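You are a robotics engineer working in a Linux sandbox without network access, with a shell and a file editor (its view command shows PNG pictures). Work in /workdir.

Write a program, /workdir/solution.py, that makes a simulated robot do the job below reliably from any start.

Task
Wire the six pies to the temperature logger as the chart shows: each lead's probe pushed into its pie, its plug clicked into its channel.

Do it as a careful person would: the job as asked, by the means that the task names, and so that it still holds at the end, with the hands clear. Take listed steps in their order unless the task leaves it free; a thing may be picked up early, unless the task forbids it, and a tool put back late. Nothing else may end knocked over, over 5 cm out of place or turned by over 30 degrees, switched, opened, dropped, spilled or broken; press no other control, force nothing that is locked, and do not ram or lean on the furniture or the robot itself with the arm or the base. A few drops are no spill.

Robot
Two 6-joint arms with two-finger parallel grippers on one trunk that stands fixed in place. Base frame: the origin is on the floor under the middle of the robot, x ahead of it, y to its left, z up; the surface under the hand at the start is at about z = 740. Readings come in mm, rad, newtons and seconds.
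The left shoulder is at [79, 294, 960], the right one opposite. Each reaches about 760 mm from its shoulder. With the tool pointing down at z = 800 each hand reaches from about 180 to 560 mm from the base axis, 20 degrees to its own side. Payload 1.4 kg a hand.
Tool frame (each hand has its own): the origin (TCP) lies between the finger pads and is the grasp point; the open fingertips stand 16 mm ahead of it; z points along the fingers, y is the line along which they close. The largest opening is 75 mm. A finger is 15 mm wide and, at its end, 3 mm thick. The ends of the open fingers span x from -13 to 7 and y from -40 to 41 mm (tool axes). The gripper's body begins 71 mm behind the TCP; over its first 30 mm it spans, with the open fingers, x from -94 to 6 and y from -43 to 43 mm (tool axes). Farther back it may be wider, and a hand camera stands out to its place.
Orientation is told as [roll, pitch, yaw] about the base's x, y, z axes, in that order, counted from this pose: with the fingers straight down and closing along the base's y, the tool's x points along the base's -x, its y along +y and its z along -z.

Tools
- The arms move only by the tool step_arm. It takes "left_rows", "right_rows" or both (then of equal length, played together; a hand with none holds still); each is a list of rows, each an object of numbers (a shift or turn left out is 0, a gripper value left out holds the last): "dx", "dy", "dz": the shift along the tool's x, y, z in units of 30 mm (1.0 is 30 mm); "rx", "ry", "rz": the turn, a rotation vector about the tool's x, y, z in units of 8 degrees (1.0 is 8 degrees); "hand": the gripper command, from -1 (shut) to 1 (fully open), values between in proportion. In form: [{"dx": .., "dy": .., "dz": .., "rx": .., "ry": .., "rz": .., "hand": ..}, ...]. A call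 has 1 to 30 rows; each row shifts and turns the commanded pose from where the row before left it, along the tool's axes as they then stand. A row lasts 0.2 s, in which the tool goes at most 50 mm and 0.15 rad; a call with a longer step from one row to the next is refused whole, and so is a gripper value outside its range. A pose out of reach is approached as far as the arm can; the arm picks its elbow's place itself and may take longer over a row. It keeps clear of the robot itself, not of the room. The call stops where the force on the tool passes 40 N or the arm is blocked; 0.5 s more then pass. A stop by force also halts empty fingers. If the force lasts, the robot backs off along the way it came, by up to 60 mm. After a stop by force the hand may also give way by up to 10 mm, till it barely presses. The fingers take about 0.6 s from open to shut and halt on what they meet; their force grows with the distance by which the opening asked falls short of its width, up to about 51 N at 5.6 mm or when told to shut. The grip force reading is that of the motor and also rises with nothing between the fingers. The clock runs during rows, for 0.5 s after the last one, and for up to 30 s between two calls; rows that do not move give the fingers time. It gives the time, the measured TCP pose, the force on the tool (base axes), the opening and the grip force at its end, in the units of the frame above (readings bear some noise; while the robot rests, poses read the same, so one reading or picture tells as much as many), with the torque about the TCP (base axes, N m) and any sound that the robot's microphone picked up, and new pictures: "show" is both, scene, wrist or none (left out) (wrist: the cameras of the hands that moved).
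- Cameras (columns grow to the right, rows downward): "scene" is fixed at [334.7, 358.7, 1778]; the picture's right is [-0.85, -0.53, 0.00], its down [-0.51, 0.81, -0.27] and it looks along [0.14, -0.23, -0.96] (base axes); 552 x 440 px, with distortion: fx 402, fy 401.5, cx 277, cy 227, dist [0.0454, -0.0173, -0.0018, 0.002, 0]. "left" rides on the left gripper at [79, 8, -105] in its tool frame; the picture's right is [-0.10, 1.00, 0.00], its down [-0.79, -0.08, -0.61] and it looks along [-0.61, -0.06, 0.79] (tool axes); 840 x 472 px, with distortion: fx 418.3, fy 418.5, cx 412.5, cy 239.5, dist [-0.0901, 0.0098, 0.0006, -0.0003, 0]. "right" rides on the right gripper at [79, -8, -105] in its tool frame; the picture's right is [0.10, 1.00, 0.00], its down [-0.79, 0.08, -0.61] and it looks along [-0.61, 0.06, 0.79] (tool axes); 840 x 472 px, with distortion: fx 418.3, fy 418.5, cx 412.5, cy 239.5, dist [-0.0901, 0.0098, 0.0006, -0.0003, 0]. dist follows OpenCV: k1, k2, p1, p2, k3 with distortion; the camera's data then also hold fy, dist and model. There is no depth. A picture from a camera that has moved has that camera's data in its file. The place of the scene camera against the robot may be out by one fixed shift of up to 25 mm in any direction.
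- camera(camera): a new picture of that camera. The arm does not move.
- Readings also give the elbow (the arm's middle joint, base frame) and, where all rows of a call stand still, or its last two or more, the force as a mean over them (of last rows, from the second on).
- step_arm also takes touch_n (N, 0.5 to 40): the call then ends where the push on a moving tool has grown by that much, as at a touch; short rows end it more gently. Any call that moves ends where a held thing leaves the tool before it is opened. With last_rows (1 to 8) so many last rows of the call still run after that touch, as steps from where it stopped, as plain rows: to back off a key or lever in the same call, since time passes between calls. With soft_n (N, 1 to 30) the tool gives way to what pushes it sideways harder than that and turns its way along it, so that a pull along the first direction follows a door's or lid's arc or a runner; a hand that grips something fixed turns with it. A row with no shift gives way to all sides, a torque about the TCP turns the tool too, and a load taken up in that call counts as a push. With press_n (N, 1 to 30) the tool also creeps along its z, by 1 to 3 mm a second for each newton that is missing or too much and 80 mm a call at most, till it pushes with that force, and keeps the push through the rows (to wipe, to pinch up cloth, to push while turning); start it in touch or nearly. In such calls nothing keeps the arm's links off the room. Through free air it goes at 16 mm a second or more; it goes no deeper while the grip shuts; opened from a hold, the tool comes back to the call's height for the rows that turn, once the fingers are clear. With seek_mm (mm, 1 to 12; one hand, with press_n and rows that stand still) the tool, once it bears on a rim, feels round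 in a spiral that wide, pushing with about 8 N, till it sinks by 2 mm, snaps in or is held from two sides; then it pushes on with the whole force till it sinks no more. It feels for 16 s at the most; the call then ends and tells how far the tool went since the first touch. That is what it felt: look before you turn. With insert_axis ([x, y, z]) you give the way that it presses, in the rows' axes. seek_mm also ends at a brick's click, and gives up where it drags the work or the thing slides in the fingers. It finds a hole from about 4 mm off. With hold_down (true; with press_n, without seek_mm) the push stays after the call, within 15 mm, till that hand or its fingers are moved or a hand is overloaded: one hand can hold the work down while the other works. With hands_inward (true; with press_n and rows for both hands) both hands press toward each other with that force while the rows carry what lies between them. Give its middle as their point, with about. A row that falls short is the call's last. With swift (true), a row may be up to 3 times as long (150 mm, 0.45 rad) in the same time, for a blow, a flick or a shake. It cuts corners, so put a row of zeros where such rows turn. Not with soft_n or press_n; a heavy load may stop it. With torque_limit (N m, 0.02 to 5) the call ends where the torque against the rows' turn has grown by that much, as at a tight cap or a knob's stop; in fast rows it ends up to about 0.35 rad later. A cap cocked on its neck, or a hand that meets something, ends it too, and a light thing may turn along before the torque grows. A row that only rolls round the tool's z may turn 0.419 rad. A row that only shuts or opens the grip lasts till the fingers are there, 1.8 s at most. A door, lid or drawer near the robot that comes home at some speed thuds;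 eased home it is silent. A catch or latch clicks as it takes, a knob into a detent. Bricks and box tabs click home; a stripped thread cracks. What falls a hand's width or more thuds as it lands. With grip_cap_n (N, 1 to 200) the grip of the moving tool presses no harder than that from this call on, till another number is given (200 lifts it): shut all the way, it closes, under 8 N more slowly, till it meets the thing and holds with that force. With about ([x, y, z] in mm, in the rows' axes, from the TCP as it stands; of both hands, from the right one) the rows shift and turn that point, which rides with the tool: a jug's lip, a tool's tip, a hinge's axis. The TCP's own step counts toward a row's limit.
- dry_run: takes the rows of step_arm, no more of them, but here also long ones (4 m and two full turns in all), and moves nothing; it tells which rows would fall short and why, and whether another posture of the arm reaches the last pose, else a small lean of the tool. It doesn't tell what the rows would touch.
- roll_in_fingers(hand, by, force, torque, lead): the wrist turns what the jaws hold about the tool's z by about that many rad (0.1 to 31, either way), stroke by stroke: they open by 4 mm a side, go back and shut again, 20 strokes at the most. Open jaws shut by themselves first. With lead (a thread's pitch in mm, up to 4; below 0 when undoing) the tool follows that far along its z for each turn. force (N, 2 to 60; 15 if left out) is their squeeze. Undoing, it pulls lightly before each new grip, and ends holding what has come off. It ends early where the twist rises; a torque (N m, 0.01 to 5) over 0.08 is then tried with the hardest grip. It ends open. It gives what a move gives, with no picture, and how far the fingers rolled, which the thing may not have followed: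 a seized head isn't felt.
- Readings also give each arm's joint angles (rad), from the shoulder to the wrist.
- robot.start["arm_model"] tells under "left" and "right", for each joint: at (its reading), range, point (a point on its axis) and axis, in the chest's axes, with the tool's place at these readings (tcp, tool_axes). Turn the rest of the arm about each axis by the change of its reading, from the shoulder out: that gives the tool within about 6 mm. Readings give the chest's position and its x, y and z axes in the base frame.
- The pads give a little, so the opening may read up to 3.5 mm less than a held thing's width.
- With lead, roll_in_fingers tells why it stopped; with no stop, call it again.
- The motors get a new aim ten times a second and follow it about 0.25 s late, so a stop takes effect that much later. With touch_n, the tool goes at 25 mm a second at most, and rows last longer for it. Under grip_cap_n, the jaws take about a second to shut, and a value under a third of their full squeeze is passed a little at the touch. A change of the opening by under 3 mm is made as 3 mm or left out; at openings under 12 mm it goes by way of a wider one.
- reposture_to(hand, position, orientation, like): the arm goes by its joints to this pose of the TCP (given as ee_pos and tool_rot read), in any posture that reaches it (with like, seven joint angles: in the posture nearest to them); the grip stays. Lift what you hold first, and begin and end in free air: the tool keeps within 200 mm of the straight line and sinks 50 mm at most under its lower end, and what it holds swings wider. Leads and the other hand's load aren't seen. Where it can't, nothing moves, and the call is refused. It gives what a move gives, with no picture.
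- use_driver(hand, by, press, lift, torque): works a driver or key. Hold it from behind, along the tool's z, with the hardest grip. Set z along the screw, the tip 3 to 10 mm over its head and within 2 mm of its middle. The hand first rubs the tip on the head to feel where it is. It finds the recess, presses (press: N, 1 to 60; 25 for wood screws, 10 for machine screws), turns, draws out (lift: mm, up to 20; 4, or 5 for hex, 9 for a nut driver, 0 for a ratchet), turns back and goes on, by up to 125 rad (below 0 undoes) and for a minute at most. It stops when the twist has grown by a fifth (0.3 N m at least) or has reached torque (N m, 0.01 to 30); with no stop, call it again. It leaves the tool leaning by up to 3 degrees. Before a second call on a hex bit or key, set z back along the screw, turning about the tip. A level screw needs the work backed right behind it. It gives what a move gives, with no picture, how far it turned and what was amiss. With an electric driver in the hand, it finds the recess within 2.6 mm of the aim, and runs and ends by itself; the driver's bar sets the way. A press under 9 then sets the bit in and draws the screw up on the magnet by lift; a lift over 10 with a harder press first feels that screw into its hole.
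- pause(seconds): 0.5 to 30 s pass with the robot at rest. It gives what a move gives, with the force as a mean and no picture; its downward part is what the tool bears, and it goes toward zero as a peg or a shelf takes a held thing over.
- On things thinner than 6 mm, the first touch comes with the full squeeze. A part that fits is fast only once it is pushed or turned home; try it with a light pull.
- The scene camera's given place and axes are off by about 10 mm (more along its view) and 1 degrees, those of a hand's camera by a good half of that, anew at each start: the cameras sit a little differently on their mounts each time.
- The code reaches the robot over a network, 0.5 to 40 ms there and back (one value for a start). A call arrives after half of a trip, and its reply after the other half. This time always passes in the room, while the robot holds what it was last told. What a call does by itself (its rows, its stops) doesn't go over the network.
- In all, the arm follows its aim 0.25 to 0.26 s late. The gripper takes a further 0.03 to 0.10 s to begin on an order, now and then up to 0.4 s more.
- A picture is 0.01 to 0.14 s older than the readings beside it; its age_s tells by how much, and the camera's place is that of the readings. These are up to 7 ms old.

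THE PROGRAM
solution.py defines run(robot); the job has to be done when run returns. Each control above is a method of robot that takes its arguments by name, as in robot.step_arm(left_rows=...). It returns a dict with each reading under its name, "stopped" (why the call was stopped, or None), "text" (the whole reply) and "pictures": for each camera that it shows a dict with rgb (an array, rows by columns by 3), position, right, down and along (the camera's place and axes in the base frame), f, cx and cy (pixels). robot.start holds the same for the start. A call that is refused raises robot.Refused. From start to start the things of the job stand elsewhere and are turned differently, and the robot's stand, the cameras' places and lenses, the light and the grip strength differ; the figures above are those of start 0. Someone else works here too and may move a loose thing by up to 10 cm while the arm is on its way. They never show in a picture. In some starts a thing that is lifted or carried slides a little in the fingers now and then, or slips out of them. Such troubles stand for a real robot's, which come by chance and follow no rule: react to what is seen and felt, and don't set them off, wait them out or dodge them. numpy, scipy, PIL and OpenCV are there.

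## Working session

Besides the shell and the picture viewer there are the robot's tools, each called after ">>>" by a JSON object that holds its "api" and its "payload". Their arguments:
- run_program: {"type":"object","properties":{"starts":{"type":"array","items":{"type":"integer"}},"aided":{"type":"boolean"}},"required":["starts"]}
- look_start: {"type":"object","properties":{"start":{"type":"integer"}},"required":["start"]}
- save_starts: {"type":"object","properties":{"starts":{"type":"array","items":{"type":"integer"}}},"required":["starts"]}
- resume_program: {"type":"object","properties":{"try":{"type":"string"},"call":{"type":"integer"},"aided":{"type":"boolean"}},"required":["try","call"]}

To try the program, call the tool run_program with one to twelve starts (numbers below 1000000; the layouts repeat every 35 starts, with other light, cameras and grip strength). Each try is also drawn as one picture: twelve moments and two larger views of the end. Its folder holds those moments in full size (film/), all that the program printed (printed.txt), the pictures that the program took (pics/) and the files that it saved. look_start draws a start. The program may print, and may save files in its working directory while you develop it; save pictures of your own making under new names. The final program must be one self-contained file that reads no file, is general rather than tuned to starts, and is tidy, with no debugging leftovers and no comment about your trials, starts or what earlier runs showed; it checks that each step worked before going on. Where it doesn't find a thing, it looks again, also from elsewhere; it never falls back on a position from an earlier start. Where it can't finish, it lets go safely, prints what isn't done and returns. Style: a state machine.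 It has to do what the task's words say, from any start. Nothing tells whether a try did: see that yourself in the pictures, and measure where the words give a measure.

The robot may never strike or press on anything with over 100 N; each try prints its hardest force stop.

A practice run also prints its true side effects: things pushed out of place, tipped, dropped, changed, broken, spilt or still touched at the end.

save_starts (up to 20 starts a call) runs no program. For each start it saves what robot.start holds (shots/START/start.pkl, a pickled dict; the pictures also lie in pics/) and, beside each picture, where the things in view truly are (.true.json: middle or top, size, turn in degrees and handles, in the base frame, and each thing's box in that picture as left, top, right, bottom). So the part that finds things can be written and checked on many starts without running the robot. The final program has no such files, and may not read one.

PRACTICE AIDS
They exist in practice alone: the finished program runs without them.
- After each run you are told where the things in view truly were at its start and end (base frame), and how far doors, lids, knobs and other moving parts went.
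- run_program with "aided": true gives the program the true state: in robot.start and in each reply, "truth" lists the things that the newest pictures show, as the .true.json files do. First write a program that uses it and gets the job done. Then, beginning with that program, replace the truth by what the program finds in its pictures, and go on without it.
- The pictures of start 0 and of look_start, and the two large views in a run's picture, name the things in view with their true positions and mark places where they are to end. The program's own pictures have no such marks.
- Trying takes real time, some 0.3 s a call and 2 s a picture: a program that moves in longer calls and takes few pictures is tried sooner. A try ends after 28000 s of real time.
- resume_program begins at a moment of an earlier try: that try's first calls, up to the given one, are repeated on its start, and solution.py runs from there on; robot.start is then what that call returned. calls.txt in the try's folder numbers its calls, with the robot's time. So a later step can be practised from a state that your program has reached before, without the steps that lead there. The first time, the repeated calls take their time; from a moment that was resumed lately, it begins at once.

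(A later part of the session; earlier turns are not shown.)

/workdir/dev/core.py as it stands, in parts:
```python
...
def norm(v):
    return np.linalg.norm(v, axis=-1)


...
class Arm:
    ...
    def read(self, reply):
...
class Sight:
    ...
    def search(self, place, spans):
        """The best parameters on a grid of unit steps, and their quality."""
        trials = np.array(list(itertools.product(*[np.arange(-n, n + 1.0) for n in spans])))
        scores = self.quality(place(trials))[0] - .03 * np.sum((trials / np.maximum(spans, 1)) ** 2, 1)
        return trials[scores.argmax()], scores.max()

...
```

>>> {"api": "run_program", "payload": {"starts": [0,1,2,3,4,5,6,7,8,9], "aided": true}}

```text
start 0: the program ran to its end; ended at 530 s after 514 calls; force stops 0; side effects: none; picture: runs/025_start0/film.png
truly, at the start (base frame, mm): red lead middle [533.0, 528.0, 743.0]; red probe middle [405.0, 489.0, 746.0], turned -65.0 degrees; red plug middle [426.0, 457.0, 746.0], turned -65.0 degrees; blue lead middle [609.0, 323.0, 743.0]; blue probe middle [493.0, 390.0, 746.0], turned -112.0 degrees; blue plug middle [485.0, 353.0, 746.0], turned -112.0 degrees; green lead middle [584.0, 233.0, 743.0]; green probe middle [461.0, 288.0, 746.0], turned -106.0 degrees; green plug middle [457.0, 250.0, 746.0], turned -106.0 degrees; black lead middle [498.0, -160.0, 743.0]; black probe middle [372.0, -112.0, 746.0], turned -103.0 degrees; black plug middle [370.0, -151.0, 746.0], turned -103.0 degrees; white lead middle [580.0, -225.0, 743.0]; white probe middle [445.0, -223.0, 746.0], turned -83.0 degrees; white plug middle [456.0, -260.0, 746.0], turned -83.0 degrees; purple lead middle [537.0, -385.0, 743.0]
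truly, at the end (base frame, mm): red lead middle [533.0, 528.0, 743.0]; red probe middle [405.0, 489.0, 746.0], turned -65.0 degrees; red plug middle [426.0, 457.0, 746.0], turned -65.0 degrees; blue lead middle [609.0, 323.0, 743.0]; blue probe middle [493.0, 390.0, 746.0], turned -112.0 degrees; blue plug middle [485.0, 353.0, 746.0], turned -112.0 degrees; green lead middle [596.0, 198.0, 775.0]; green probe middle [456.0, 290.0, 746.0], turned -124.0 degrees; green plug middle [550.0, 161.0, 811.0], turned -92.0 degrees; black lead middle [534.0, 161.0, 819.0]; black probe middle [467.0, 79.0, 798.0], turned -60.0 degrees; black plug middle [554.0, 125.0, 807.0], turned -58.0 degrees; white lead middle [492.0, 80.0, 836.0]; white probe middle [380.0, 3.0, 798.0], turned -61.0 degrees; white plug middle [562.0, 53.0, 808.0], turned -35.0 degrees; purple lead middle [610.0, -69.0, 779.0]
approach: a pose is out of the right arm's reach
approach: a pose is out of the right arm's reach
push: the green plug does not snap in
recover: the held end is stuck
seek: the green plug is not found
not done: the purple probe, the green plug, the green probe, the blue probe, the blue plug, the red probe, the red plug

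start 1: the program ran to its end; ended at 803 s after 780 calls; force stops 1, the hardest at 120 N; side effects: none; picture: runs/025_start1/film.png
truly, at the start (base frame, mm): red lead middle [410.0, 470.0, 743.0]; red probe middle [275.0, 465.0, 746.0], turned -80.0 degrees; red plug middle [288.0, 429.0, 746.0], turned -80.0 degrees; blue lead middle [503.0, 339.0, 744.0]; blue probe middle [375.0, 387.0, 746.0], turned -102.0 degrees; blue plug middle [378.0, 345.0, 746.0], turned -106.0 degrees; green lead middle [436.0, 317.0, 743.0]; green probe middle [303.0, 304.0, 746.0], turned -76.0 degrees; green plug middle [317.0, 269.0, 746.0], turned -76.0 degrees; black lead middle [473.0, -164.0, 743.0]; black probe middle [342.0, -135.0, 746.0], turned -94.0 degrees; black plug middle [345.0, -173.0, 746.0], turned -94.0 degrees; white lead middle [365.0, -208.0, 743.0]; white probe middle [238.0, -164.0, 746.0], turned -101.0 degrees; white plug middle [237.0, -203.0, 746.0], turned -101.0 degrees; purple lead middle [431.0, -257.0, 744.0]
truly, at the end (base frame, mm): red lead middle [404.0, 115.0, 834.0]; red probe middle [292.0, 143.0, 798.0], turned -162.0 degrees; red plug middle [472.0, 88.0, 807.0], turned -75.0 degrees; blue lead middle [462.0, 103.0, 836.0]; blue probe middle [373.0, 139.0, 798.0], turned -104.0 degrees; blue plug middle [472.0, 16.0, 807.0], turned -110.0 degrees; green lead middle [411.0, 106.0, 828.0]; green probe middle [287.0, 61.0, 798.0], turned 58.0 degrees; green plug middle [472.0, 160.0, 807.0], turned -111.0 degrees; black lead middle [427.0, 152.0, 815.0]; black probe middle [369.0, 57.0, 798.0], turned -51.0 degrees; black plug middle [472.0, 124.0, 807.0], turned -48.0 degrees; white lead middle [393.0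, 38.0, 826.0]; white probe middle [283.0, -21.0, 798.0], turned -27.0 degrees; white plug middle [472.0, 52.0, 807.0], turned 116.0 degrees; purple lead middle [424.0, -18.0, 821.0]
all six pies are wired

start 2: the program ran to its end; ended at 922 s after 861 calls; force stops 0; side effects: none; picture: runs/025_start2/film.png
truly, at the start (base frame, mm): red lead middle [527.0, 357.0, 744.0]; red probe middle [400.0, 395.0, 746.0], turned -97.0 degrees; red plug middle [398.0, 360.0, 746.0], turned -98.0 degrees; blue lead middle [461.0, 359.0, 743.0]; blue probe middle [343.0, 296.0, 746.0], turned -54.0 degrees; blue plug middle [370.0, 269.0, 746.0], turned -54.0 degrees; green lead middle [406.0, 145.0, 743.0]; green probe middle [290.0, 212.0, 746.0], turned -112.0 degrees; green plug middle [281.0, 175.0, 746.0], turned -112.0 degrees; black lead middle [411.0, -266.0, 743.0]; black probe middle [282.0, -230.0, 746.0], turned -97.0 degrees; black plug middle [283.0, -269.0, 746.0], turned -97.0 degrees; white lead middle [420.0, -354.0, 743.0]; white probe middle [289.0, -326.0, 746.0], turned -94.0 degrees; white plug middle [292.0, -364.0, 746.0], turned -94.0 degrees; purple lead middle [522.0, -450.0, 743.0]
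truly, at the end (base frame, mm): red lead middle [340.0, 2.0, 837.0]; red probe middle [231.0, 51.0, 798.0], turned -98.0 degrees; red plug middle [413.0, -14.0, 807.0], turned -47.0 degrees; blue lead middle [375.0, -39.0, 820.0]; blue probe middle [313.0, 57.0, 798.0], turned -120.0 degrees; blue plug middle [412.0, -86.0, 807.0], turned -62.0 degrees; green lead middle [342.0, -32.0, 831.0]; green probe middle [237.0, -31.0, 798.0], turned 130.0 degrees; green plug middle [413.0, 58.0, 807.0], turned -124.0 degrees; black lead middle [384.0, 58.0, 812.0]; black probe middle [319.0, -24.0, 799.0], turned -52.0 degrees; black plug middle [413.0, 22.0, 807.0], turned -61.0 degrees; white lead middle [338.0, -100.0, 811.0]; white probe middle [243.0, -112.0, 798.0], turned -18.0 degrees; white plug middle [412.0, -50.0, 807.0], turned -42.0 degrees; purple lead middle [383.0, -46.0, 871.0]
push: the purple plug does not snap in
recover: the held end is stuck
seek: the purple plug is not found
seek: the purple plug is not found
seek: the purple plug is not found
not done: the purple plug

start 3: the program ran to its end; ended at 1169 s after 1119 calls; force stops 0; side effects: none; picture: runs/025_start3/film.png
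truly, at the start (base frame, mm): red lead middle [463.0, 359.0, 743.0]; red probe middle [332.0, 412.0, 746.0], turned -104.0 degrees; red plug middle [342.0, 370.0, 746.0], turned -108.0 degrees; blue lead middle [519.0, 331.0, 744.0]; blue probe middle [382.0, 302.0, 746.0], turned -75.0 degrees; blue plug middle [423.0, 250.0, 746.0], turned -63.0 degrees; green lead middle [434.0, 129.0, 743.0]; green probe middle [308.0, 166.0, 746.0], turned -104.0 degrees; green plug middle [305.0, 128.0, 746.0], turned -104.0 degrees; black lead middle [551.0, -160.0, 743.0]; black probe middle [426.0, -209.0, 746.0], turned -60.0 degrees; black plug middle [451.0, -239.0, 746.0], turned -60.0 degrees; white lead middle [404.0, -294.0, 743.0]; white probe middle [270.0, -289.0, 746.0], turned -84.0 degrees; white plug middle [280.0, -326.0, 746.0], turned -84.0 degrees; purple lead middle [438.0, -464.0, 743.0]
truly, at the end (base frame, mm): red lead middle [384.0, -18.0, 840.0]; red probe middle [277.0, 50.0, 798.0], turned -124.0 degrees; red plug middle [454.0, -16.0, 807.0], turned 175.0 degrees; blue lead middle [454.0, -14.0, 829.0]; blue probe middle [359.0, 49.0, 801.0], turned -40.0 degrees; blue plug middle [440.0, -86.0, 807.0], turned 5.0 degrees; green lead middle [383.0, 40.0, 828.0]; green probe middle [276.0, -32.0, 798.0], turned 148.0 degrees; green plug middle [469.0, 55.0, 807.0], turned -99.0 degrees; black lead middle [430.0, 53.0, 803.0]; black probe middle [358.0, -33.0, 798.0], turned -52.0 degrees; black plug middle [461.0, 20.0, 807.0], turned -62.0 degrees; white lead middle [372.0, -31.0, 858.0]; white probe middle [275.0, -114.0, 798.0], turned -54.0 degrees; white plug middle [447.0, -51.0, 807.0], turned 96.0 degrees; purple lead middle [421.0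, -148.0, 808.0]
push: the blue probe does not snap in
enter: the tip does not find its hole
push: the white plug does not snap in
all six pies are wired

start 4: the program ran to its end; ended at 491 s after 463 calls; force stops 1, the hardest at 40 N; side effects: none; picture: runs/025_start4/film.png
truly, at the start (base frame, mm): red lead middle [373.0, 365.0, 746.0]; red probe middle [253.0, 422.0, 746.0], turned -109.0 degrees; red plug middle [246.0, 384.0, 746.0], turned -109.0 degrees; blue lead middle [526.0, 399.0, 743.0]; blue probe middle [404.0, 343.0, 746.0], turned -57.0 degrees; blue plug middle [430.0, 314.0, 746.0], turned -57.0 degrees; green lead middle [476.0, 175.0, 743.0]; green probe middle [359.0, 241.0, 746.0], turned -111.0 degrees; green plug middle [351.0, 203.0, 746.0], turned -111.0 degrees; black lead middle [562.0, -205.0, 742.0]; black probe middle [438.0, -188.0, 746.0], turned -92.0 degrees; black plug middle [443.0, -227.0, 746.0], turned -92.0 degrees; white lead middle [369.0, -226.0, 742.0]; white probe middle [243.0, -177.0, 746.0], turned -84.0 degrees; white plug middle [253.0, -214.0, 746.0], turned -84.0 degrees; purple lead middle [425.0, -410.0, 743.0]
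truly, at the end (base frame, mm): red lead middle [373.0, 365.0, 746.0]; blue lead middle [526.0, 399.0, 743.0]; blue probe middle [404.0, 343.0, 746.0], turned -57.0 degrees; blue plug middle [430.0, 314.0, 746.0], turned -57.0 degrees; green lead middle [473.0, 170.0, 743.0]; black lead middle [422.0, 116.0, 862.0]; black probe middle [364.0, 15.0, 798.0], turned -57.0 degrees; black plug middle [451.0, 83.0, 807.0], turned -32.0 degrees; white lead middle [409.0, -6.0, 839.0]; white probe middle [285.0, -70.0, 799.0], turned -49.0 degrees; white plug middle [452.0, 11.0, 810.0], turned -42.0 degrees; purple lead middle [505.0, -100.0, 781.0]; purple probe middle [376.0, -187.0, 746.0], turned -51.0 degrees; purple plug middle [454.0, -61.0, 809.0], turned -43.0 degrees; pie tin middle [317.0, 13.0, 766.0], turned -88.0 degrees; temperature logger middle [470.0, 30.0, 768.0], turned -89.0 degrees
push: the white plug does not snap in
recover: the held end is stuck
approach: the white plug lies where the hand cannot take it
push: the purple plug does not snap in
recover: the held end is stuck
seek: the purple plug is not found
not done: the white plug, the purple plug, the purple probe, the green plug, the green probe, the blue probe, the blue plug, the red probe, the red plug

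start 5: the program ran to its end; ended at 933 s after 913 calls; force stops 0; side effects: none; picture: runs/025_start5/film.png
truly, at the start (base frame, mm): red lead middle [557.0, 320.0, 743.0]; red probe middle [450.0, 402.0, 746.0], turned -119.0 degrees; red plug middle [437.0, 365.0, 746.0], turned -119.0 degrees; blue lead middle [498.0, 238.0, 743.0]; blue probe middle [380.0, 301.0, 746.0], turned -110.0 degrees; blue plug middle [373.0, 264.0, 746.0], turned -110.0 degrees; green lead middle [440.0, 161.0, 743.0]; green probe middle [309.0, 191.0, 746.0], turned -94.0 degrees; green plug middle [312.0, 152.0, 746.0], turned -94.0 degrees; black lead middle [576.0, -204.0, 743.0]; black probe middle [442.0, -206.0, 746.0], turned -81.0 degrees; black plug middle [454.0, -243.0, 746.0], turned -81.0 degrees; white lead middle [571.0, -337.0, 743.0]; white probe middle [443.0, -298.0, 746.0], turned -98.0 degrees; white plug middle [443.0, -336.0, 746.0], turned -98.0 degrees; purple lead middle [514.0, -440.0, 743.0]
truly, at the end (base frame, mm): red lead middle [458.0, 22.0, 836.0]; red probe middle [348.0, 69.0, 798.0], turned -110.0 degrees; red plug middle [520.0, -19.0, 807.0], turned -48.0 degrees; blue lead middle [506.0, -28.0, 832.0]; blue probe middle [429.0, 62.0, 801.0], turned -109.0 degrees; blue plug middle [519.0, -91.0, 807.0], turned -53.0 degrees; green lead middle [450.0, 44.0, 831.0]; green probe middle [340.0, -13.0, 798.0], turned 125.0 degrees; green plug middle [521.0, 53.0, 810.0], turned -98.0 degrees; black lead middle [531.0, 33.0, 821.0]; black probe middle [422.0, -20.0, 798.0], turned -38.0 degrees; black plug middle [521.0, 17.0, 807.0], turned -47.0 degrees; white lead middle [457.0, -51.0, 832.0]; white probe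 middle [333.0, -94.0, 798.0], turned -67.0 degrees; white plug middle [520.0, -55.0, 807.0], turned -8.0 degrees; purple lead middle [482.0, -111.0, 823.0]
enter: the tip does not find its hole
all six pies are wired

start 6: the program ran to its end; ended at 455 s after 441 calls; force stops 0; side effects: none; picture: runs/025_start6/film.png
truly, at the start (base frame, mm): red lead middle [476.0, 477.0, 747.0]; red probe middle [350.0, 519.0, 746.0], turned -101.0 degrees; red plug middle [348.0, 480.0, 746.0], turned -102.0 degrees; blue lead middle [560.0, 497.0, 743.0]; blue probe middle [436.0, 446.0, 746.0], turned -60.0 degrees; blue plug middle [461.0, 417.0, 746.0], turned -60.0 degrees; green lead middle [467.0, 415.0, 743.0]; green probe middle [343.0, 362.0, 746.0], turned -59.0 degrees; green plug middle [368.0, 333.0, 746.0], turned -58.0 degrees; black lead middle [616.0, -80.0, 743.0]; black probe middle [483.0, -89.0, 746.0], turned -80.0 degrees; black plug middle [495.0, -125.0, 746.0], turned -80.0 degrees; white lead middle [632.0, -158.0, 743.0]; white probe middle [500.0, -186.0, 746.0], turned -68.0 degrees; white plug middle [520.0, -219.0, 746.0], turned -68.0 degrees; purple lead middle [508.0, -251.0, 742.0]
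truly, at the end (base frame, mm): red lead middle [476.0, 477.0, 747.0]; blue lead middle [560.0, 497.0, 743.0]; blue plug middle [461.0, 417.0, 746.0], turned -60.0 degrees; green lead middle [467.0, 415.0, 743.0]; green probe middle [343.0, 362.0, 746.0], turned -59.0 degrees; green plug middle [368.0, 333.0, 746.0], turned -58.0 degrees; black lead middle [558.0, 33.0, 805.0]; black probe middle [480.0, 107.0, 799.0], turned -65.0 degrees; black plug middle [491.0, -114.0, 746.0], turned -16.0 degrees; white lead middle [495.0, -67.0, 784.0]; white probe middle [402.0, 22.0, 798.0], turned -64.0 degrees; white plug middle [501.0, -200.0, 746.0], turned 96.0 degrees; purple lead middle [508.0, -251.0, 743.0]; purple probe middle [373.0, -258.0, 746.0], turned -67.0 degrees; purple plug middle [393.0, -290.0, 746.0], turned -67.0 degrees; pie tin middle [433.0, 105.0, 766.0], turned -87.0 degrees
hover: a pose is out of the right arm's reach
approach: a pose is out of the right arm's reach
enter: the tip does not find its hole
approach: a pose is out of the right arm's reach
not done: the black plug, the white plug, the purple plug, the purple probe, the green plug, the green probe, the blue probe, the blue plug, the red probe, the red plug

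start 7: the program ran to its end; ended at 930 s after 914 calls; force stops 0; side effects: none; picture: runs/025_start7/film.png
truly, at the start (base frame, mm): red lead middle [412.0, 420.0, 743.0]; red probe middle [288.0, 470.0, 746.0], turned -104.0 degrees; red plug middle [285.0, 432.0, 746.0], turned -104.0 degrees; blue lead middle [559.0, 332.0, 743.0]; blue probe middle [440.0, 394.0, 746.0], turned -112.0 degrees; blue plug middle [433.0, 354.0, 746.0], turned -108.0 degrees; green lead middle [419.0, 258.0, 743.0]; green probe middle [293.0, 305.0, 746.0], turned -102.0 degrees; green plug middle [291.0, 266.0, 746.0], turned -102.0 degrees; black lead middle [432.0, -165.0, 743.0]; black probe middle [311.0, -138.0, 746.0], turned -112.0 degrees; black plug middle [303.0, -175.0, 746.0], turned -112.0 degrees; white lead middle [541.0, -215.0, 743.0]; white probe middle [410.0, -187.0, 746.0], turned -94.0 degrees; white plug middle [414.0, -225.0, 746.0], turned -94.0 degrees; purple lead middle [436.0, -277.0, 743.0]
truly, at the end (base frame, mm): red lead middle [469.0, 122.0, 829.0]; red probe middle [354.0, 151.0, 798.0], turned -105.0 degrees; red plug middle [527.0, 104.0, 810.0], turned -110.0 degrees; blue lead middle [520.0, 91.0, 820.0]; blue probe middle [436.0, 151.0, 798.0], turned -131.0 degrees; blue plug middle [527.0, 32.0, 807.0], turned -106.0 degrees; green lead middle [455.0, 160.0, 824.0]; green plug middle [526.0, 176.0, 807.0], turned -90.0 degrees; black lead middle [477.0, 165.0, 811.0]; black probe middle [436.0, 69.0, 798.0], turned -52.0 degrees; black plug middle [527.0, 140.0, 808.0], turned 15.0 degrees; white lead middle [451.0, 68.0, 825.0]; white probe middle [354.0, -13.0, 798.0], turned -61.0 degrees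; white plug middle [527.0, 68.0, 807.0], turned -7.0 degrees; purple lead middle [518.0, -50.0, 815.0]; purple probe middle [436.0, -13.0, 798.0], turned -100.0 degrees
push: the red plug does not snap in
recover: the held end is stuck
seek: the red plug is not found
seek: the red plug is not found
seek: the red plug is not found
not done: the red plug

start 8: the program ran to its end; ended at 829 s after 800 calls; force stops 0; side effects: none; picture: runs/025_start8/film.png
truly, at the start (base frame, mm): red lead middle [516.0, 541.0, 743.0]; red probe middle [382.0, 555.0, 746.0], turned -88.0 degrees; red plug middle [390.0, 517.0, 746.0], turned -88.0 degrees; blue lead middle [413.0, 394.0, 744.0]; blue probe middle [282.0, 396.0, 746.0], turned 85.0 degrees; blue plug middle [296.0, 354.0, 746.0], turned 108.0 degrees; green lead middle [418.0, 320.0, 743.0]; green probe middle [288.0, 296.0, 746.0], turned -74.0 degrees; green plug middle [300.0, 270.0, 746.0], turned -75.0 degrees; black lead middle [528.0, -141.0, 743.0]; black probe middle [399.0, -105.0, 746.0], turned -97.0 degrees; black plug middle [400.0, -144.0, 746.0], turned -97.0 degrees; white lead middle [490.0, -244.0, 743.0]; white probe middle [361.0, -207.0, 746.0], turned -97.0 degrees; white plug middle [362.0, -246.0, 746.0], turned -98.0 degrees; purple lead middle [471.0, -331.0, 743.0]
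truly, at the end (base frame, mm): red lead middle [411.0, 97.0, 834.0]; red probe middle [290.0, 147.0, 798.0], turned -119.0 degrees; red plug middle [475.0, 71.0, 808.0], turned -54.0 degrees; blue lead middle [445.0, 83.0, 834.0]; blue probe middle [372.0, 142.0, 798.0], turned 74.0 degrees; blue plug middle [470.0, -1.0, 807.0], turned -140.0 degrees; green lead middle [393.0, 143.0, 832.0]; green probe middle [286.0, 65.0, 798.0], turned 151.0 degrees; green plug middle [480.0, 143.0, 807.0], turned -93.0 degrees; black lead middle [412.0, 143.0, 808.0]; black probe middle [368.0, 61.0, 798.0], turned -48.0 degrees; black plug middle [478.0, 107.0, 807.0], turned 89.0 degrees; white lead middle [404.0, 53.0, 831.0]; white probe middle [282.0, -17.0, 798.0], turned -27.0 degrees; white plug middle [473.0, 35.0, 807.0], turned -64.0 degrees; purple lead middle [427.0, -25.0, 822.0]
hover: the hand has no room over the hole
all six pies are wired

start 9: the program ran to its end; ended at 766 s after 740 calls; force stops 0; side effects: none; picture: runs/025_start9/film.png
truly, at the start (base frame, mm): red lead middle [462.0, 472.0, 743.0]; red probe middle [330.0, 446.0, 746.0], turned -71.0 degrees; red plug middle [348.0, 412.0, 746.0], turned -71.0 degrees; blue lead middle [550.0, 265.0, 743.0]; blue probe middle [450.0, 354.0, 746.0], turned -123.0 degrees; blue plug middle [434.0, 319.0, 746.0], turned -123.0 degrees; green lead middle [565.0, 188.0, 748.0]; green probe middle [445.0, 242.0, 746.0], turned -112.0 degrees; green plug middle [437.0, 205.0, 746.0], turned -112.0 degrees; black lead middle [523.0, -217.0, 743.0]; black probe middle [393.0, -183.0, 746.0], turned -96.0 degrees; black plug middle [395.0, -221.0, 746.0], turned -96.0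 degrees; white lead middle [437.0, -298.0, 743.0]; white probe middle [305.0, -275.0, 746.0], turned -91.0 degrees; white plug middle [310.0, -313.0, 746.0], turned -91.0 degrees; purple lead middle [611.0, -400.0, 743.0]
truly, at the end (base frame, mm): red lead middle [462.0, 97.0, 842.0]; red probe middle [349.0, 119.0, 798.0], turned -104.0 degrees; red plug middle [526.0, 53.0, 807.0], turned -70.0 degrees; blue lead middle [522.0, 70.0, 829.0]; blue probe middle [430.0, 115.0, 798.0], turned -98.0 degrees; blue plug middle [529.0, -19.0, 807.0], turned -35.0 degrees; green lead middle [430.0, 85.0, 833.0]; green probe middle [344.0, 38.0, 798.0], turned 98.0 degrees; green plug middle [522.0, 125.0, 807.0], turned -93.0 degrees; black lead middle [498.0, 119.0, 817.0]; black probe middle [426.0, 33.0, 798.0], turned -58.0 degrees; black plug middle [524.0, 89.0, 807.0], turned -34.0 degrees; white lead middle [458.0, 34.0, 829.0]; white probe middle [340.0, -44.0, 798.0], turned -62.0 degrees; white plug middle [528.0, 17.0, 807.0], turned -9.0 degrees; purple lead middle [487.0, -44.0, 822.0]
all six pies are wired
```

View /workdir/runs/025_start9/film.png

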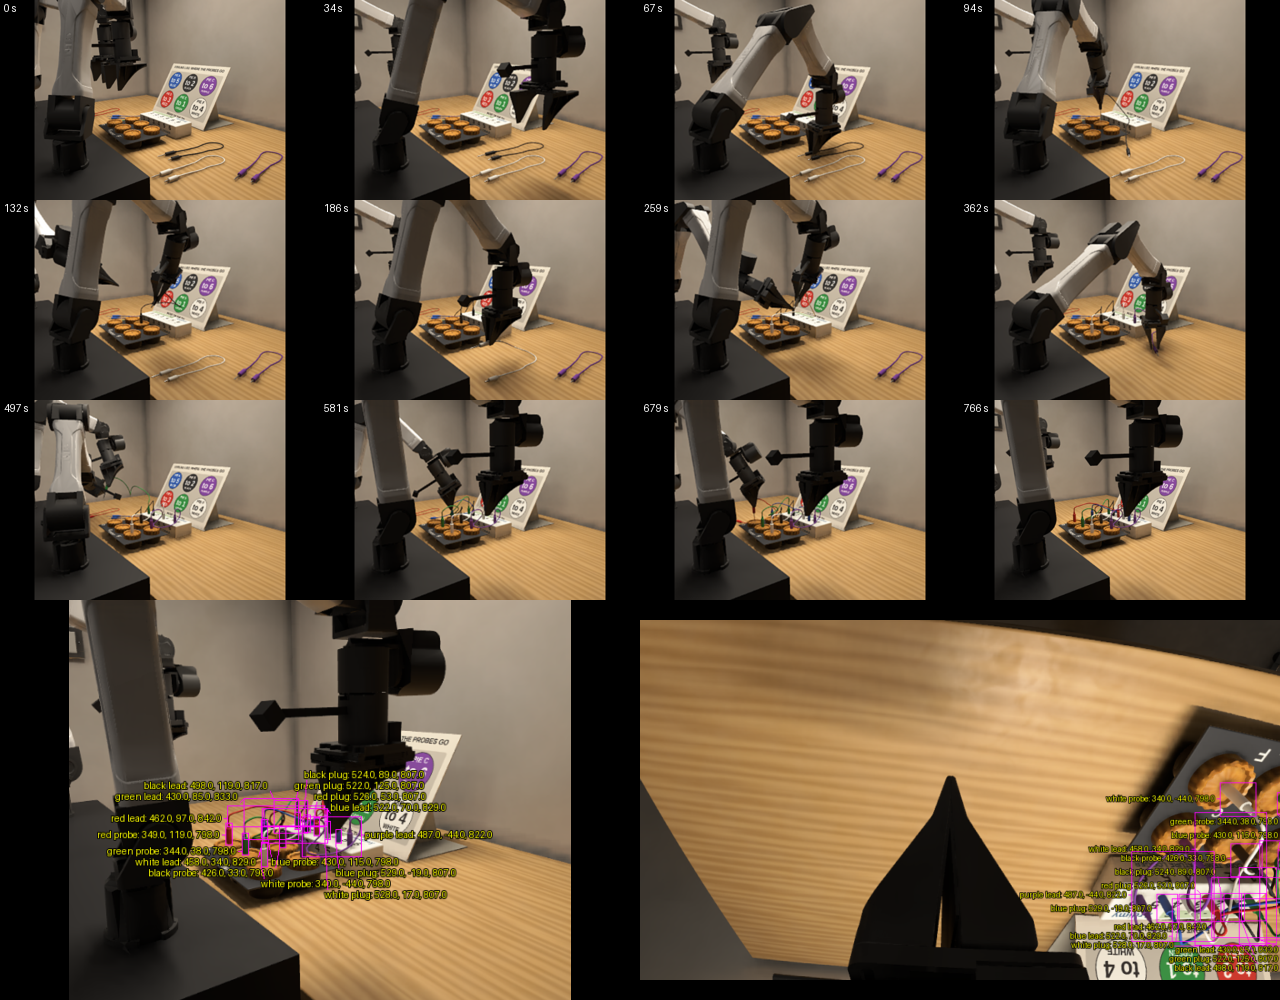

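```bash
cd /workdir; grep -n "limit" runs/025_start[14]/trace.txt | cut -c1-330; n=$(grep "limit" runs/025_start1/trace.txt | head -1 | cut -d' ' -f1); awk -v n=$n '$1>=n-14 && $1<=n+3' runs/025_start1/trace.txt | cut -c1-200; grep -B14 -A4 "RESYNC.*limit" runs/025_start1/log.txt | cut -c1-150
```

```text
runs/025_start1/trace.txt:717:717 734.2 step_arm {'left_rows': 2} [264.7, 148.7, 821.5] F[0.1, 0.4, 0.4] w22.3 g0.1 stops so far: 1, the hardest at 120 N stopped in row 1 (left hand): the force on the tool passed its limit at 120 N (the readings are from after the stop); the commanded pose is now the measured one
runs/025_start4/trace.txt:102:102 103.8 step_arm {'right_rows': 3} [358.6, 16.4, 835.2] F[0.5, -0.6, -1.0] w10.4 g53.5 heard: snap stops so far: 1, the hardest at 40 N stopped in row 3 (right hand): the force on the tool passed its limit at 40 N (the readings are from after the stop); the commanded pose is now the measured one
703 719.1 camera {'camera': 'left'}
704 720.2 step_arm {'left_rows': 2} [286.2, 139.6, 878.8] F[-0.7, -1.3, 0.2] w10.4 g55.2
705 721.1 step_arm {'left_rows': 2} [285.5, 139.6, 871.6] F[-0.5, -0.9, 2.4] w10.4 g55.3
706 723.4 step_arm {'left_rows': 9} [284.2, 139.7, 869.3] F[0.9, 0.0, 1.8] w10.4 g55.0
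707 724.5 step_arm {'left_rows': 3} [283.8, 139.7, 865.6] F[0.9, -1.4, 0.2] w10.4 g54.7
708 725.6 step_arm {'left_rows': 3} [283.7, 140.0, 860.7] F[0.2, -0.2, 4.2] w10.4 g55.2
709 726.8 step_arm {'left_rows': 3} [282.5, 139.6, 859.2] F[-0.3, -0.6, 5.9] w10.4 g55.0
710 727.9 step_arm {'left_rows': 3} [281.9, 140.3, 855.5] F[0.7, -2.0, 8.6] w10.4 g54.8
711 729.0 step_arm {'left_rows': 3} [280.6, 140.1, 850.9] F[0.2, -0.9, 12.7] w10.4 g54.5
712 730.1 step_arm {'left_rows': 3} [278.9, 139.9, 842.0] F[2.1, -3.6, 13.5] w10.4 g55.1
713 731.2 step_arm {'left_rows': 3} [275.4, 140.9, 832.9] F[0.5, -2.7, 17.3] w10.4 g55.0 heard: snap
714 731.9 step_arm {'left_rows': 4} [275.8, 141.0, 833.2] F[0.3, -1.8, 17.3] w10.4 g54.8
715 732.6 step_arm {'left_rows': 3} [276.2, 139.8, 834.0] F[1.1, -0.8, 16.6] w10.4 g54.8
716 733.4 step_arm {'left_rows': 3} [278.7, 139.3, 836.0] F[-0.2, -1.6, 16.3] w10.4 g55.0
717 734.2 step_arm {'left_rows': 2} [264.7, 148.7, 821.5] F[0.1, 0.4, 0.4] w22.3 g0.1 stops so far: 1, the hardest at 120 N stopped in row 1 (left hand): the force on the tool passed its limit at 120 
718 735.1 step_arm {'left_rows': 2} [251.5, 166.1, 832.9] F[0.1, -1.2, -1.1] w22.3 g0.1 stops so far: 1, the hardest at 120 N
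719 736.7 step_arm {'left_rows': 5} [233.1, 208.0, 909.5] F[0.9, -0.1, -2.1] w22.3 g0.1 stops so far: 1, the hardest at 120 N
720 736.7 camera {'camera': 'left'}
[705 721] touch [ 0.4 -0.  -2.2] [-0.5 -0.9  2.4]
[706 723] stir 4.4 [-1.3  0.1 -2.3] [0.9 0.  1.8]
[707 724] sink 8.0 [-0.4  0.  -3.7] [ 0.9 -1.4  0.2]
[707 724] STATE red_probe_push cpu44
[708 726] press 4 depth 12.7 [-0.1  0.3 -4.9] [ 0.2 -0.2  4.2] None False
[709 727] press 8 depth 14.2 [-1.3 -0.1 -6.4] [-0.3 -0.6  5.9] None False
[710 728] press 12 depth 17.6 [ -1.9   0.6 -10.1] [ 0.7 -2.   8.6] None False
[711 729] press 16 depth 22.0 [ -3.2   0.4 -14.7] [ 0.2 -0.9 12.7] None False
[712 730] press 20 depth 30.5 [ -4.9   0.2 -23.6] [ 2.1 -3.6 13.5] None False
[713 731] press 24 depth 39.1 [ -8.4   1.2 -32.7] [ 0.5 -2.7 17.3] None True
[714 732] press 12.0 depth 38.8 [ -8.    1.3 -32.4] [ 0.3 -1.8 17.3] None True
[715 733] press 4 depth 38.1 [ -7.6   0.1 -31.6] [ 1.1 -0.8 16.6] None True
[716 733] press 0 depth 36.5 [ -5.1  -0.4 -29.6] [-0.2 -1.6 16.3] None True
[716 733] STATE red_probe_release cpu44
[717 734] RESYNC left stopped in row 1 (left hand): the force on the tool passed its limit at 120 N (the readings are from after the stop); the comman
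[721 738] STATE choose cpu44 [291.0, 143.0, 798.0] 0
[721 738] STATE red_plug_seek cpu44
[723 741] ends red | plug [278.9 341.3 745.9] -67 q0.89 s1.08 l0.43 f1.00 True
[725 743] ends red | plug [278.8 342.3 745.9] -67 q0.76 s1.10 l0.48 f1.00 True
```

```bash
cd /workdir; cat > dev/st2.py <<'EOF'
import re,sys,glob,numpy as np
np.set_printoptions(precision=0,suppress=True,linewidth=200)
num=r'-?\d+\.?\d*(?:e-?\d+)?'
for d in sorted(glob.glob(f'runs/{sys.argv[1]}_start*'),key=lambda s:int(s.split('start')[1])):
    L=open(d+'/log.txt').read().split('\n'); T={int(l.split()[0]):l for l in open(d+'/trace.txt') if l[0].isdigit()}
    pos=lambda n:np.array(re.findall(num,T[n].split('}')[1].split('F')[0]),float)
    for i,l in enumerate(L):
        if 'STATE' in l and '_push' in l:
            name=l.split()[3][:-5]; P=[]; j=i+1
            while 'STATE' not in L[j]:
                if ' press ' in L[j]:
                    a=L[j].split('press')[1]; v=np.array(re.findall(num,a)[:8],float); P.append((v,'True' in a))
                j+=1
            n=int(L[j].split()[0][1:]); ok='release' in L[j]
            top=max(P,key=lambda p:p[0][0])[0]; first=[p for p in P if p[1]]
            nxt=next((x for x in L[j+1:] if 'STATE choose' in x),'')
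            z=re.findall(num,nxt.split('cpu')[1])[3:4] if nxt else ''
            jump=pos(n+1)-pos(n) if ok else np.zeros(3)
            flag=(not ok) or abs(P[-1][0][7])>7 or np.linalg.norm(jump)>7 or (z and z[0] not in('798.0','807.0'))
            if flag or len(sys.argv)>2: print(d[-2:],name,'OK' if ok else 'FAIL',f'max {top[0]:.0f} d{top[1]:.0f}',top[2:5],top[5:8],'end',P[-1][0][5:8],'jump',jump,z,n)
EOF
python3 dev/st2.py 025; python3 dev/st2.py 025 all | awk '{print $4}' | sort | uniq -c;  python3 dev/st2.py 025 all | grep "^t9"
```

```text
t0 white_plug OK max 12 d16 [-0. -1. -4.] [ 0. -0. 12.] end [ 1. -0.  1.] jump [-1. -1. -1.] ['808.0'] 310
t0 green_plug FAIL max 24 d20 [ -6.   2. -11.] [-1. -1. 24.] end [-0.  0.  2.] jump [0. 0. 0.] ['811.0'] 468
t1 purple_probe OK max 16 d35 [ -2.  -1. -23.] [ 0. -0. 16.] end [-0. -0. -2.] jump [-0.  0.  0.] ['832.0'] 432
t1 red_probe OK max 24 d39 [ -8.   1. -33.] [ 0. -3. 17.] end [-0. -2. 16.] jump [-14.   9. -14.] ['798.0'] 716
t2 black_probe OK max 16 d34 [ -2.   0. -22.] [ 2.  3. 11.] end [-2. -2.  1.] jump [ 1. -1.  0.] ['799.0'] 114
t2 purple_plug FAIL max 24 d21 [ -6.  -2. -12.] [-4. -1. 25.] end [ 0. -0.  1.] jump [0. 0. 0.] ['849.0'] 696
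t3 blue_probe FAIL max 20 d27 [ -6.   2. -17.] [ 1. -3. 16.] end [ 0. -1. -2.] jump [0. 0. 0.] ['746.0'] 358
t3 blue_probe OK max 16 d35 [ -2.   1. -23.] [-1. -0. 16.] end [0. 2. 3.] jump [0. 0. 0.] ['801.0'] 450
t3 white_plug FAIL max 24 d15 [ -6.  -4. -10.] [-2. -1. 24.] end [-3. -2.  1.] jump [0. 0. 0.] ['746.0'] 887
t3 purple_probe OK max 20 d34 [ -4.  -2. -26.] [ 0.  1. 17.] end [-0.  1. -2.] jump [0. 0. 0.] ['857.0'] 1107
t4 white_probe OK max 16 d33 [ -2.  -2. -24.] [1. 5. 6.] end [ 0. -1. -1.] jump [ 0. -1.  0.] ['799.0'] 230
t4 white_plug FAIL max 24 d22 [ -4.  -3. -12.] [ 0.  0. 22.] end [-0. -1. -4.] jump [0. 0. 0.] ['810.0'] 297
t4 purple_plug FAIL max 24 d26 [ -6.  -3. -15.] [-2. -0. 27.] end [-1.  0.  2.] jump [0. 0. 0.] ['809.0'] 417
t5 green_plug OK max 28 d30 [ -6.   3. -19.] [-1.  0. 29.] end [-4.  2.  1.] jump [-0. -0.  0.] ['809.0'] 237
t5 blue_probe OK max 28 d48 [ -5.   2. -34.] [-0.  0. 29.] end [-1.  1. -1.] jump [ 0. -0.  0.] ['801.0'] 357
t5 purple_plug OK max 20 d23 [ -5.  -1. -11.] [ 0.  1. 18.] end [-0.  0.  0.] jump [-0. -0. -0.] ['848.0'] 849
t5 purple_probe OK max 16 d33 [ -4.  -3. -23.] [ 1.  2. 15.] end [-2.  0.  1.] jump [1. 0. 1.] ['841.0'] 901
t6 black_probe OK max 20 d40 [ -1.  -4. -29.] [ 4.  4. 13.] end [ 3.  3. -4.] jump [-2. -0. -2.] ['799.0'] 151
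t7 black_plug OK max 12 d17 [-0. -0. -4.] [ 0.  0. 10.] end [-0.  0. -1.] jump [0. 0. 2.] ['808.0'] 191
t7 purple_probe OK max 16 d36 [ -1.  -1. -24.] [-0. -0. 14.] end [-2. -0.  1.] jump [-0.  0.  0.] ['832.0'] 421
t7 red_plug FAIL max 24 d20 [ -5.  -0. -10.] [ 1. -1. 25.] end [ 1. -1.  2.] jump [0. 0. 0.] ['810.0'] 812
t8 red_probe OK max 24 d39 [ -4.   2. -31.] [-1. -1. 20.] end [ 1. -2. -0.] jump [-13.   8.  -7.] ['798.0'] 740
t8 red_plug OK max 4 d14 [ 0. -1.  1.] [-2.  2.  4.] end [-1.  1. -1.] jump [0. 0. 0.] ['808.0'] 787
     99 max
t9 black_probe OK max 16 d36 [ -1.  -1. -23.] [-0.  1. 17.] end [-1.  0.  1.] jump [0. 0. 0.] ['798.0'] 108
t9 black_plug OK max 24 d27 [ -4.  -2. -15.] [ 1.  2. 24.] end [0. 0. 1.] jump [-1. -1. -1.] ['807.0'] 162
t9 white_probe OK max 20 d34 [ -2.  -2. -24.] [ 2.  2. 14.] end [ 1.  1. -3.] jump [-0.  0.  1.] ['798.0'] 216
t9 white_plug OK max 16 d20 [-2. -1. -7.] [-0. -1. 14.] end [-2. -2. -1.] jump [ 0. -0.  0.] ['807.0'] 268
t9 purple_plug OK max 24 d25 [ -4.  -3. -14.] [-2. -0. 24.] end [-1. -0. -3.] jump [-0.  0. -0.] ['807.0'] 331
t9 purple_probe OK max 20 d36 [ -1.  -3. -26.] [-2.  0. 18.] end [-1.  0. -0.] jump [ 0. -0.  0.] ['798.0'] 389
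t9 green_plug OK max 20 d18 [-1.  0. -9.] [ 0. -0. 18.] end [ 2. -2. -0.] jump [-1.  0. -1.] ['807.0'] 448
t9 green_probe OK max 12 d35 [  0.   0. -19.] [ 0. -0. 10.] end [-1. -0. -0.] jump [0. 0. 0.] ['798.0'] 505
t9 blue_probe OK max 20 d36 [ -1.   0. -24.] [-0. -1. 20.] end [-1.  1. -2.] jump [-1. -0. -0.] ['798.0'] 562
t9 blue_plug OK max 20 d22 [-2.  0. -8.] [ 2. -2. 20.] end [ 0. -1.  1.] jump [-1.  0. -1.] ['807.0'] 616
t9 red_probe OK max 20 d36 [ -1.   2. -24.] [-1. -0. 18.] end [-1. -1. -1.] jump [-0.  0.  0.] ['798.0'] 670
t9 red_plug OK max 20 d20 [-1.  1. -8.] [-1.  1. 18.] end [-1.  1. -1.] jump [-0.  0.  0.] ['807.0'] 728
```

```bash
cd /workdir; ls runs/025_start1; sed -n 712,718p runs/025_start1/calls.txt | cut -c1-400; grep -A14 "STATE green_plug_push" runs/025_start5/log.txt | cut -c1-120; grep -A14 "STATE blue_probe_push" runs/025_start5/log.txt | cut -c1-120;  grep -B3 -A10 "STATE blue_probe_push" runs/025_start3/log.txt | tail -14| cut -c1-120
```

```text
calls.txt
ck
dbg
film
film.png
log.txt
pics
printed.txt
solution.py
trace.txt
views.pkl
712 730.1 s step_arm
713 731.2 s step_arm
714 731.9 s step_arm
715 732.6 s step_arm
716 733.4 s step_arm
717 734.2 s step_arm
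718 735.1 s step_arm
[229 228] STATE green_plug_push cpu12
[230 229] press 12 depth 13.7 [-0.4  0.1 -2.1] [ 0.2 -0.6 12. ] None False
[231 230] press 16 depth 16.0 [-1.6  0.7 -4.4] [-0.1 -0.4 15.4] None False
[232 231] press 20 depth 19.3 [-3.2  1.3 -7.8] [-1.2  0.1 18.6] None False
[233 232] press 24 depth 25.0 [ -4.7   1.7 -13.7] [-2.5 -0.1 22.8] None False
[234 233] press 28 depth 30.2 [ -6.1   2.6 -19.1] [-0.9  0.  29.3] None True
[235 235] press 14.0 depth 19.7 [-0.6 -0.4 -7.4] [-4.3  2.  19.3] None True
[236 236] press 4 depth 15.2 [ 0.5 -1.1 -2.9] [-0.6  0.1  5.5] None True
[237 237] press 0 depth 13.8 [ 1.1 -1.4 -1.4] [-4.2  1.7  1.2] None True
[237 237] STATE green_plug_release cpu13
[242 242] STATE choose cpu13 [520.0, 53.0, 809.0] 2
[242 242] STATE green_probe_seek cpu13
[244 244] ends green | probe [334.  189.4 745.9] -20 q0.78 s1.12 l0.49 f1.00 True
[246 245] ends green | probe [334.1 189.4 745.9] -20 q0.83 s1.20 l0.63 f1.00 True
[246 245] STATE green_probe_approach cpu13 [330.0, 193.0, 746.0] 90
[347 344] STATE blue_probe_push cpu18
[348 346] press 4 depth 19.8 [ 1.1 -0.4 -5.1] [0.2 0.8 3.3] None False
[349 347] press 8 depth 21.9 [ 0.4 -0.7 -7.2] [1.4 0.2 8.7] None False
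[350 348] press 12 depth 25.1 [  0.5  -0.1 -10.4] [ 2.2 -2.  10.4] None False
[351 349] press 16 depth 35.0 [ -1.    0.6 -20.6] [ 2.2 -2.2 12.4] None False
[352 350] press 20 depth 38.1 [ -1.2   2.1 -23.7] [-0.8  0.7 21.9] None False
[353 351] press 24 depth 41.9 [ -3.9   2.1 -27.6] [-1.4 -0.7 23.8] None False
[354 352] press 28 depth 47.8 [ -5.1   2.5 -33.7] [-0.5  0.3 28.9] None True
[355 354] press 14.0 depth 39.0 [  0.3  -0.8 -24. ] [-1.7  0.5 19.4] None True
[356 355] press 4 depth 34.4 [  1.6  -1.1 -19.7] [-0.1  0.9  8.3] None True
[357 356] press 0 depth 33.7 [  2.6  -0.5 -18.9] [-1.   1.2 -0.7] None True
[357 356] STATE blue_probe_release cpu18
[362 361] STATE choose cpu18 [429.0, 61.0, 801.0] 1
[362 361] STATE blue_plug_seek cpu18
[364 363] ends blue | plug [358.5 249.4 745.9] -61 q0.70 s1.03 l0.52 f1.00 True
[442 448] touch [-0.6 -0.1 -2.1] [ 1.4 -2.4  3.3]
[443 450] stir 6.2 [-2.1 -0.1 -4.2] [ 3.9 -2.6 -1.2]
[444 451] sink 12.1 [-0.4 -0.1 -5.9] [ 0.9 -0.7  0.8]
[444 451] STATE blue_probe_push cpu24
[445 452] press 4 depth 18.9 [ 0.6  0.1 -6.8] [-0.1 -0.9  1.6] None False
[446 453] press 8 depth 23.2 [ -0.4   0.4 -11.2] [-0.4 -0.6  6. ] None False
[447 454] press 12 depth 32.1 [ -0.9   1.4 -20.2] [ 2.6 -3.5  7. ] None False
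[448 456] press 16 depth 34.9 [ -1.6   1.  -22.9] [-1.1 -0.5 16.2] None True
[449 457] press 4 depth 32.0 [  1.3   0.  -19.8] [-0.4  1.8  5.4] None True
[450 458] press 0 depth 31.0 [  1.5  -0.8 -18.8] [0.4 1.6 2.9] None True
[450 458] STATE blue_probe_release cpu24
[455 463] STATE choose cpu24 [360.0, 49.0, 801.0] 1
[455 463] STATE blue_plug_seek cpu24
[457 465] ends blue | plug [394.1 146.6 745.9] -37 q0.85 s1.18 l0.56 f1.00 True
```

```bash
cd /workdir; for s in 0 6 8; do echo == $s; grep -B7 "TROUBLE a pose\|TROUBLE the hand has" runs/025_start$s/log.txt | cut -c1-140; done; grep -B3 -A6 "RESYNC.*limit" runs/025_start4/log.txt | cut -c1-140; grep -h RESYNC runs/025*/log.txt | wc -l
```

```text
== 0
[365 382] STATE purple_plug_release cpu21
[370 388] STATE choose cpu21
[370 388] STATE purple_probe_seek cpu21
[372 389] ends purple | probe [ 494.6 -151.   745.9] 41 q0.55 s1.00 l0.63 f0.98 True
[374 392] ends purple | probe [ 500.9 -148.2  745.9] 43 q0.60 s0.99 l0.62 f1.00 True
[374 392] STATE purple_probe_approach cpu22
[374 392] grasp plan [0. 0.] gap 19 room 0.18 cost 0
[375 392] TROUBLE a pose is out of the right arm's reach
--
[386 403] empty set()
[386 403] STATE choose cpu22
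[386 403] STATE purple_probe_seek cpu22
[388 404] ends purple | probe [ 496.  -149.4  745.9] 44 q0.51 s0.93 l0.61 f0.98 True
[390 406] ends purple | probe [ 499.1 -149.9  745.9] 43 q0.56 s0.94 l0.59 f1.00 True
[390 406] STATE purple_probe_approach cpu23
[390 406] grasp plan [0. 0.] gap 20 room 0.20 cost 0
[391 406] TROUBLE a pose is out of the right arm's reach
== 6
[182 175] nudge left asked 11.5 left [ 2.3  6.2 -5.5] F [-0.6 -1.3 -0.6]
[183 175] watch [-0.8 -1.6  7.8] swing 56.0 q0.79 seen1.00 w11.3
[183 175] aim 58 lead 9.9 lever 7.4 slid [ 0.7 -1.  -0.8] [-0.6 -1.3 -0.6] 4.8
[185 178] nudge left asked 14.4 left [-0.9 -1.2  1.1] F [ 0.  -0.2 -1. ]
[186 178] watch [-0.4 -1.9  7.7] swing 56.8 q0.63 seen1.00 w10.3
[187 182] STATE black_plug_hover cpu11
[187 182] stance [42.  0.] merit 0.23
[188 182] TROUBLE a pose is out of the right arm's reach
--
[215 212] empty set()
[215 212] STATE choose cpu12 [492.0, -114.0, 746.0] 90
[215 212] STATE black_plug_seek cpu12
[217 214] ends black | plug [ 500.1 -113.4  745.9] 77 q0.67 s1.13 l0.86 f1.00 True
[219 216] ends black | plug [ 499.4 -115.8  745.9] 72 q0.77 s1.12 l0.58 f1.00 True
[219 216] STATE black_plug_approach cpu12 [492.0, -114.0, 746.0] 90
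[219 216] grasp plan [0. 0.] gap 18 room 0.22 cost 0
[220 216] TROUBLE a pose is out of the right arm's reach
--
[424 440] empty set()
[424 440] STATE choose cpu21 [501.0, -200.0, 746.0] 90
[424 440] STATE white_plug_seek cpu21
[426 441] ends white | plug [ 511.2 -201.1  745.9] 7 q0.64 s1.06 l0.69 f0.95 True
[428 444] ends white | plug [ 508.7 -200.6  745.9] 7 q0.76 s1.10 l0.54 f1.00 True
[428 444] STATE white_plug_approach cpu22 [501.0, -200.0, 746.0] 90
[428 444] grasp plan [0. 0.] gap 120 room 0.22 cost 0
[429 444] TROUBLE a pose is out of the right arm's reach
== 8
[164 161] stance [13.4 -4.5] merit -3.82
[164 161] stance [53.4 -2.5] merit -4.00
[164 161] stance [73.4 -4.5] merit -4.12
[164 161] stance [33.4 -4.5] merit -4.13
[164 161] stance [23.4 -2.5] merit -4.21
[164 161] stance [33.4  0. ] merit -4.23
[164 161] stance [43.4  0. ] merit -4.32
[164 161] TROUBLE the hand has no room over the hole
[99 101] press 4 depth 18.6 [ 0.5 -0.1 -6.3] [0.4 0.5 1.8] None False
[100 102] press 8 depth 20.6 [-0.3  0.  -8.3] [-1.6 -1.1  5. ] None False
[101 103] press 12 depth 23.5 [ -0.5  -1.  -11.3] [-0.6  2.4  8.8] None False
[102 104] RESYNC right stopped in row 3 (right hand): the force on the tool passed its limit at 40 N (the readings are from after the stop);
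[102 104] press 16 depth 31.4 [ -0.2   2.1 -19.3] [ 0.5 -0.6 -1. ] stopped in row 3 (right hand): the force on the tool passed its limit at 
[103 105] press 4 depth 32.1 [  0.5   0.4 -20. ] [0.6 1.5 6.5] None True
[104 106] press 0 depth 31.4 [  0.5   1.  -19.3] [-1.1 -1.4  1.1] None True
[104 106] STATE black_probe_release cpu6
[109 111] STATE choose cpu6 [364.0, 14.0, 798.0] 0
[109 111] STATE black_plug_seek cpu6
3
```

```bash
cd /workdir; grep -B30 "TROUBLE the hand has" runs/025_start8/log.txt | grep -v "stance\|nudge" | cut -c1-140 | tail -12; cat > dev/st3.py <<'EOF'
import re,sys,glob,numpy as np
for d in sorted(glob.glob(f'runs/{sys.argv[1]}_start*'),key=lambda s:int(s.split('start')[1])):
    L=open(d+'/log.txt').read().split('\n'); out=[]
    for i,l in enumerate(L):
        if '] swings' in l:
            plan=l.split(']')[-1].split(); j=i+1; W=[]
            while 'STATE' not in L[j]:
                m=re.search(r'watch.*swing (\S+)',L[j])
                if m: W.append(round(float(m.group(1))))
                j+=1
            lo,w,hi=map(float,plan)
            if len(sys.argv)>2 or not(w-5<W[-1]<w+8) or len(W)>7: print(d[-2:],L[i-1].split()[3],lo,round(w),hi,W)
EOF
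python3 dev/st3.py 025
```

```text
[146 143] aim 50 lead 8.0 lever 14.6 slid [-2.4 -0.1 -4.7] [-1.  -0.3  0.5] 5.5
[148 144] watch [-11.    1.1   9. ] swing 35.0 q0.39 seen1.00 w11.2
[148 144] aim 33 lead 7.9 lever 20.7 slid [-4.3 -0.1 -8.6] [ 0.4 -1.5  0.2] 5.3
[151 147] watch [-11.7   1.1   4.2] swing 47.1 q0.43 seen1.00 w10.4
[155 150] watch [-7.5  0.6  5.9] swing 32.1 q0.41 seen1.00 w11.2
[155 150] aim 33 lead 7.9 lever 20.5 slid [ -0.8  -0.6 -11.7] [-1.6 -0.5  0.5] 6.3
[158 152] watch [0.4 0.5 1.3] swing 23.6 q0.54 seen1.00 w10.4
[159 156] STATE black_plug_hover cpu9
[162 159] in hand [2.  0.6 3.2] swing 19.4 skew -0.4 farther 7.0 q0.58 seen0.65 w10.4 needle 0.10
[162 159] holes 7 {}
[164 161] MOVED logger [ 5.8  3.3 -0.1] [1, 2, 3, 4]
[164 161] TROUBLE the hand has no room over the hole
t1 red_plug_swing 21.0 31 59.0 [89, 66, 42, 35, 40]
t3 black_probe_swing 21.0 31 59.0 [111, 82, 45, 27, 26]
t3 blue_probe_swing 21.0 31 59.0 [90, 62, 53, 46, 40, 36, 32, 32]
t4 purple_plug_swing 21.0 31 59.0 [90, 67, 38, 34, 39]
t5 black_plug_swing 21.0 31 56.0 [80, 71, 48, 45, 42, 39, 38, 36, 35]
t7 green_plug_swing 21.0 31 59.0 [89, 61, 47, 31, 40]
t7 red_plug_swing 21.0 31 59.0 [87, 67, 51, 35, 48, 39, 29, 29]
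t8 black_plug_swing 24.0 33 56.0 [85, 49, 35, 47, 32, 24]
t8 white_plug_swing 21.0 31 59.0 [79, 47, 21, 24]
t8 red_plug_swing 21.0 31 59.0 [78, 48, 38, 36, 40]
```

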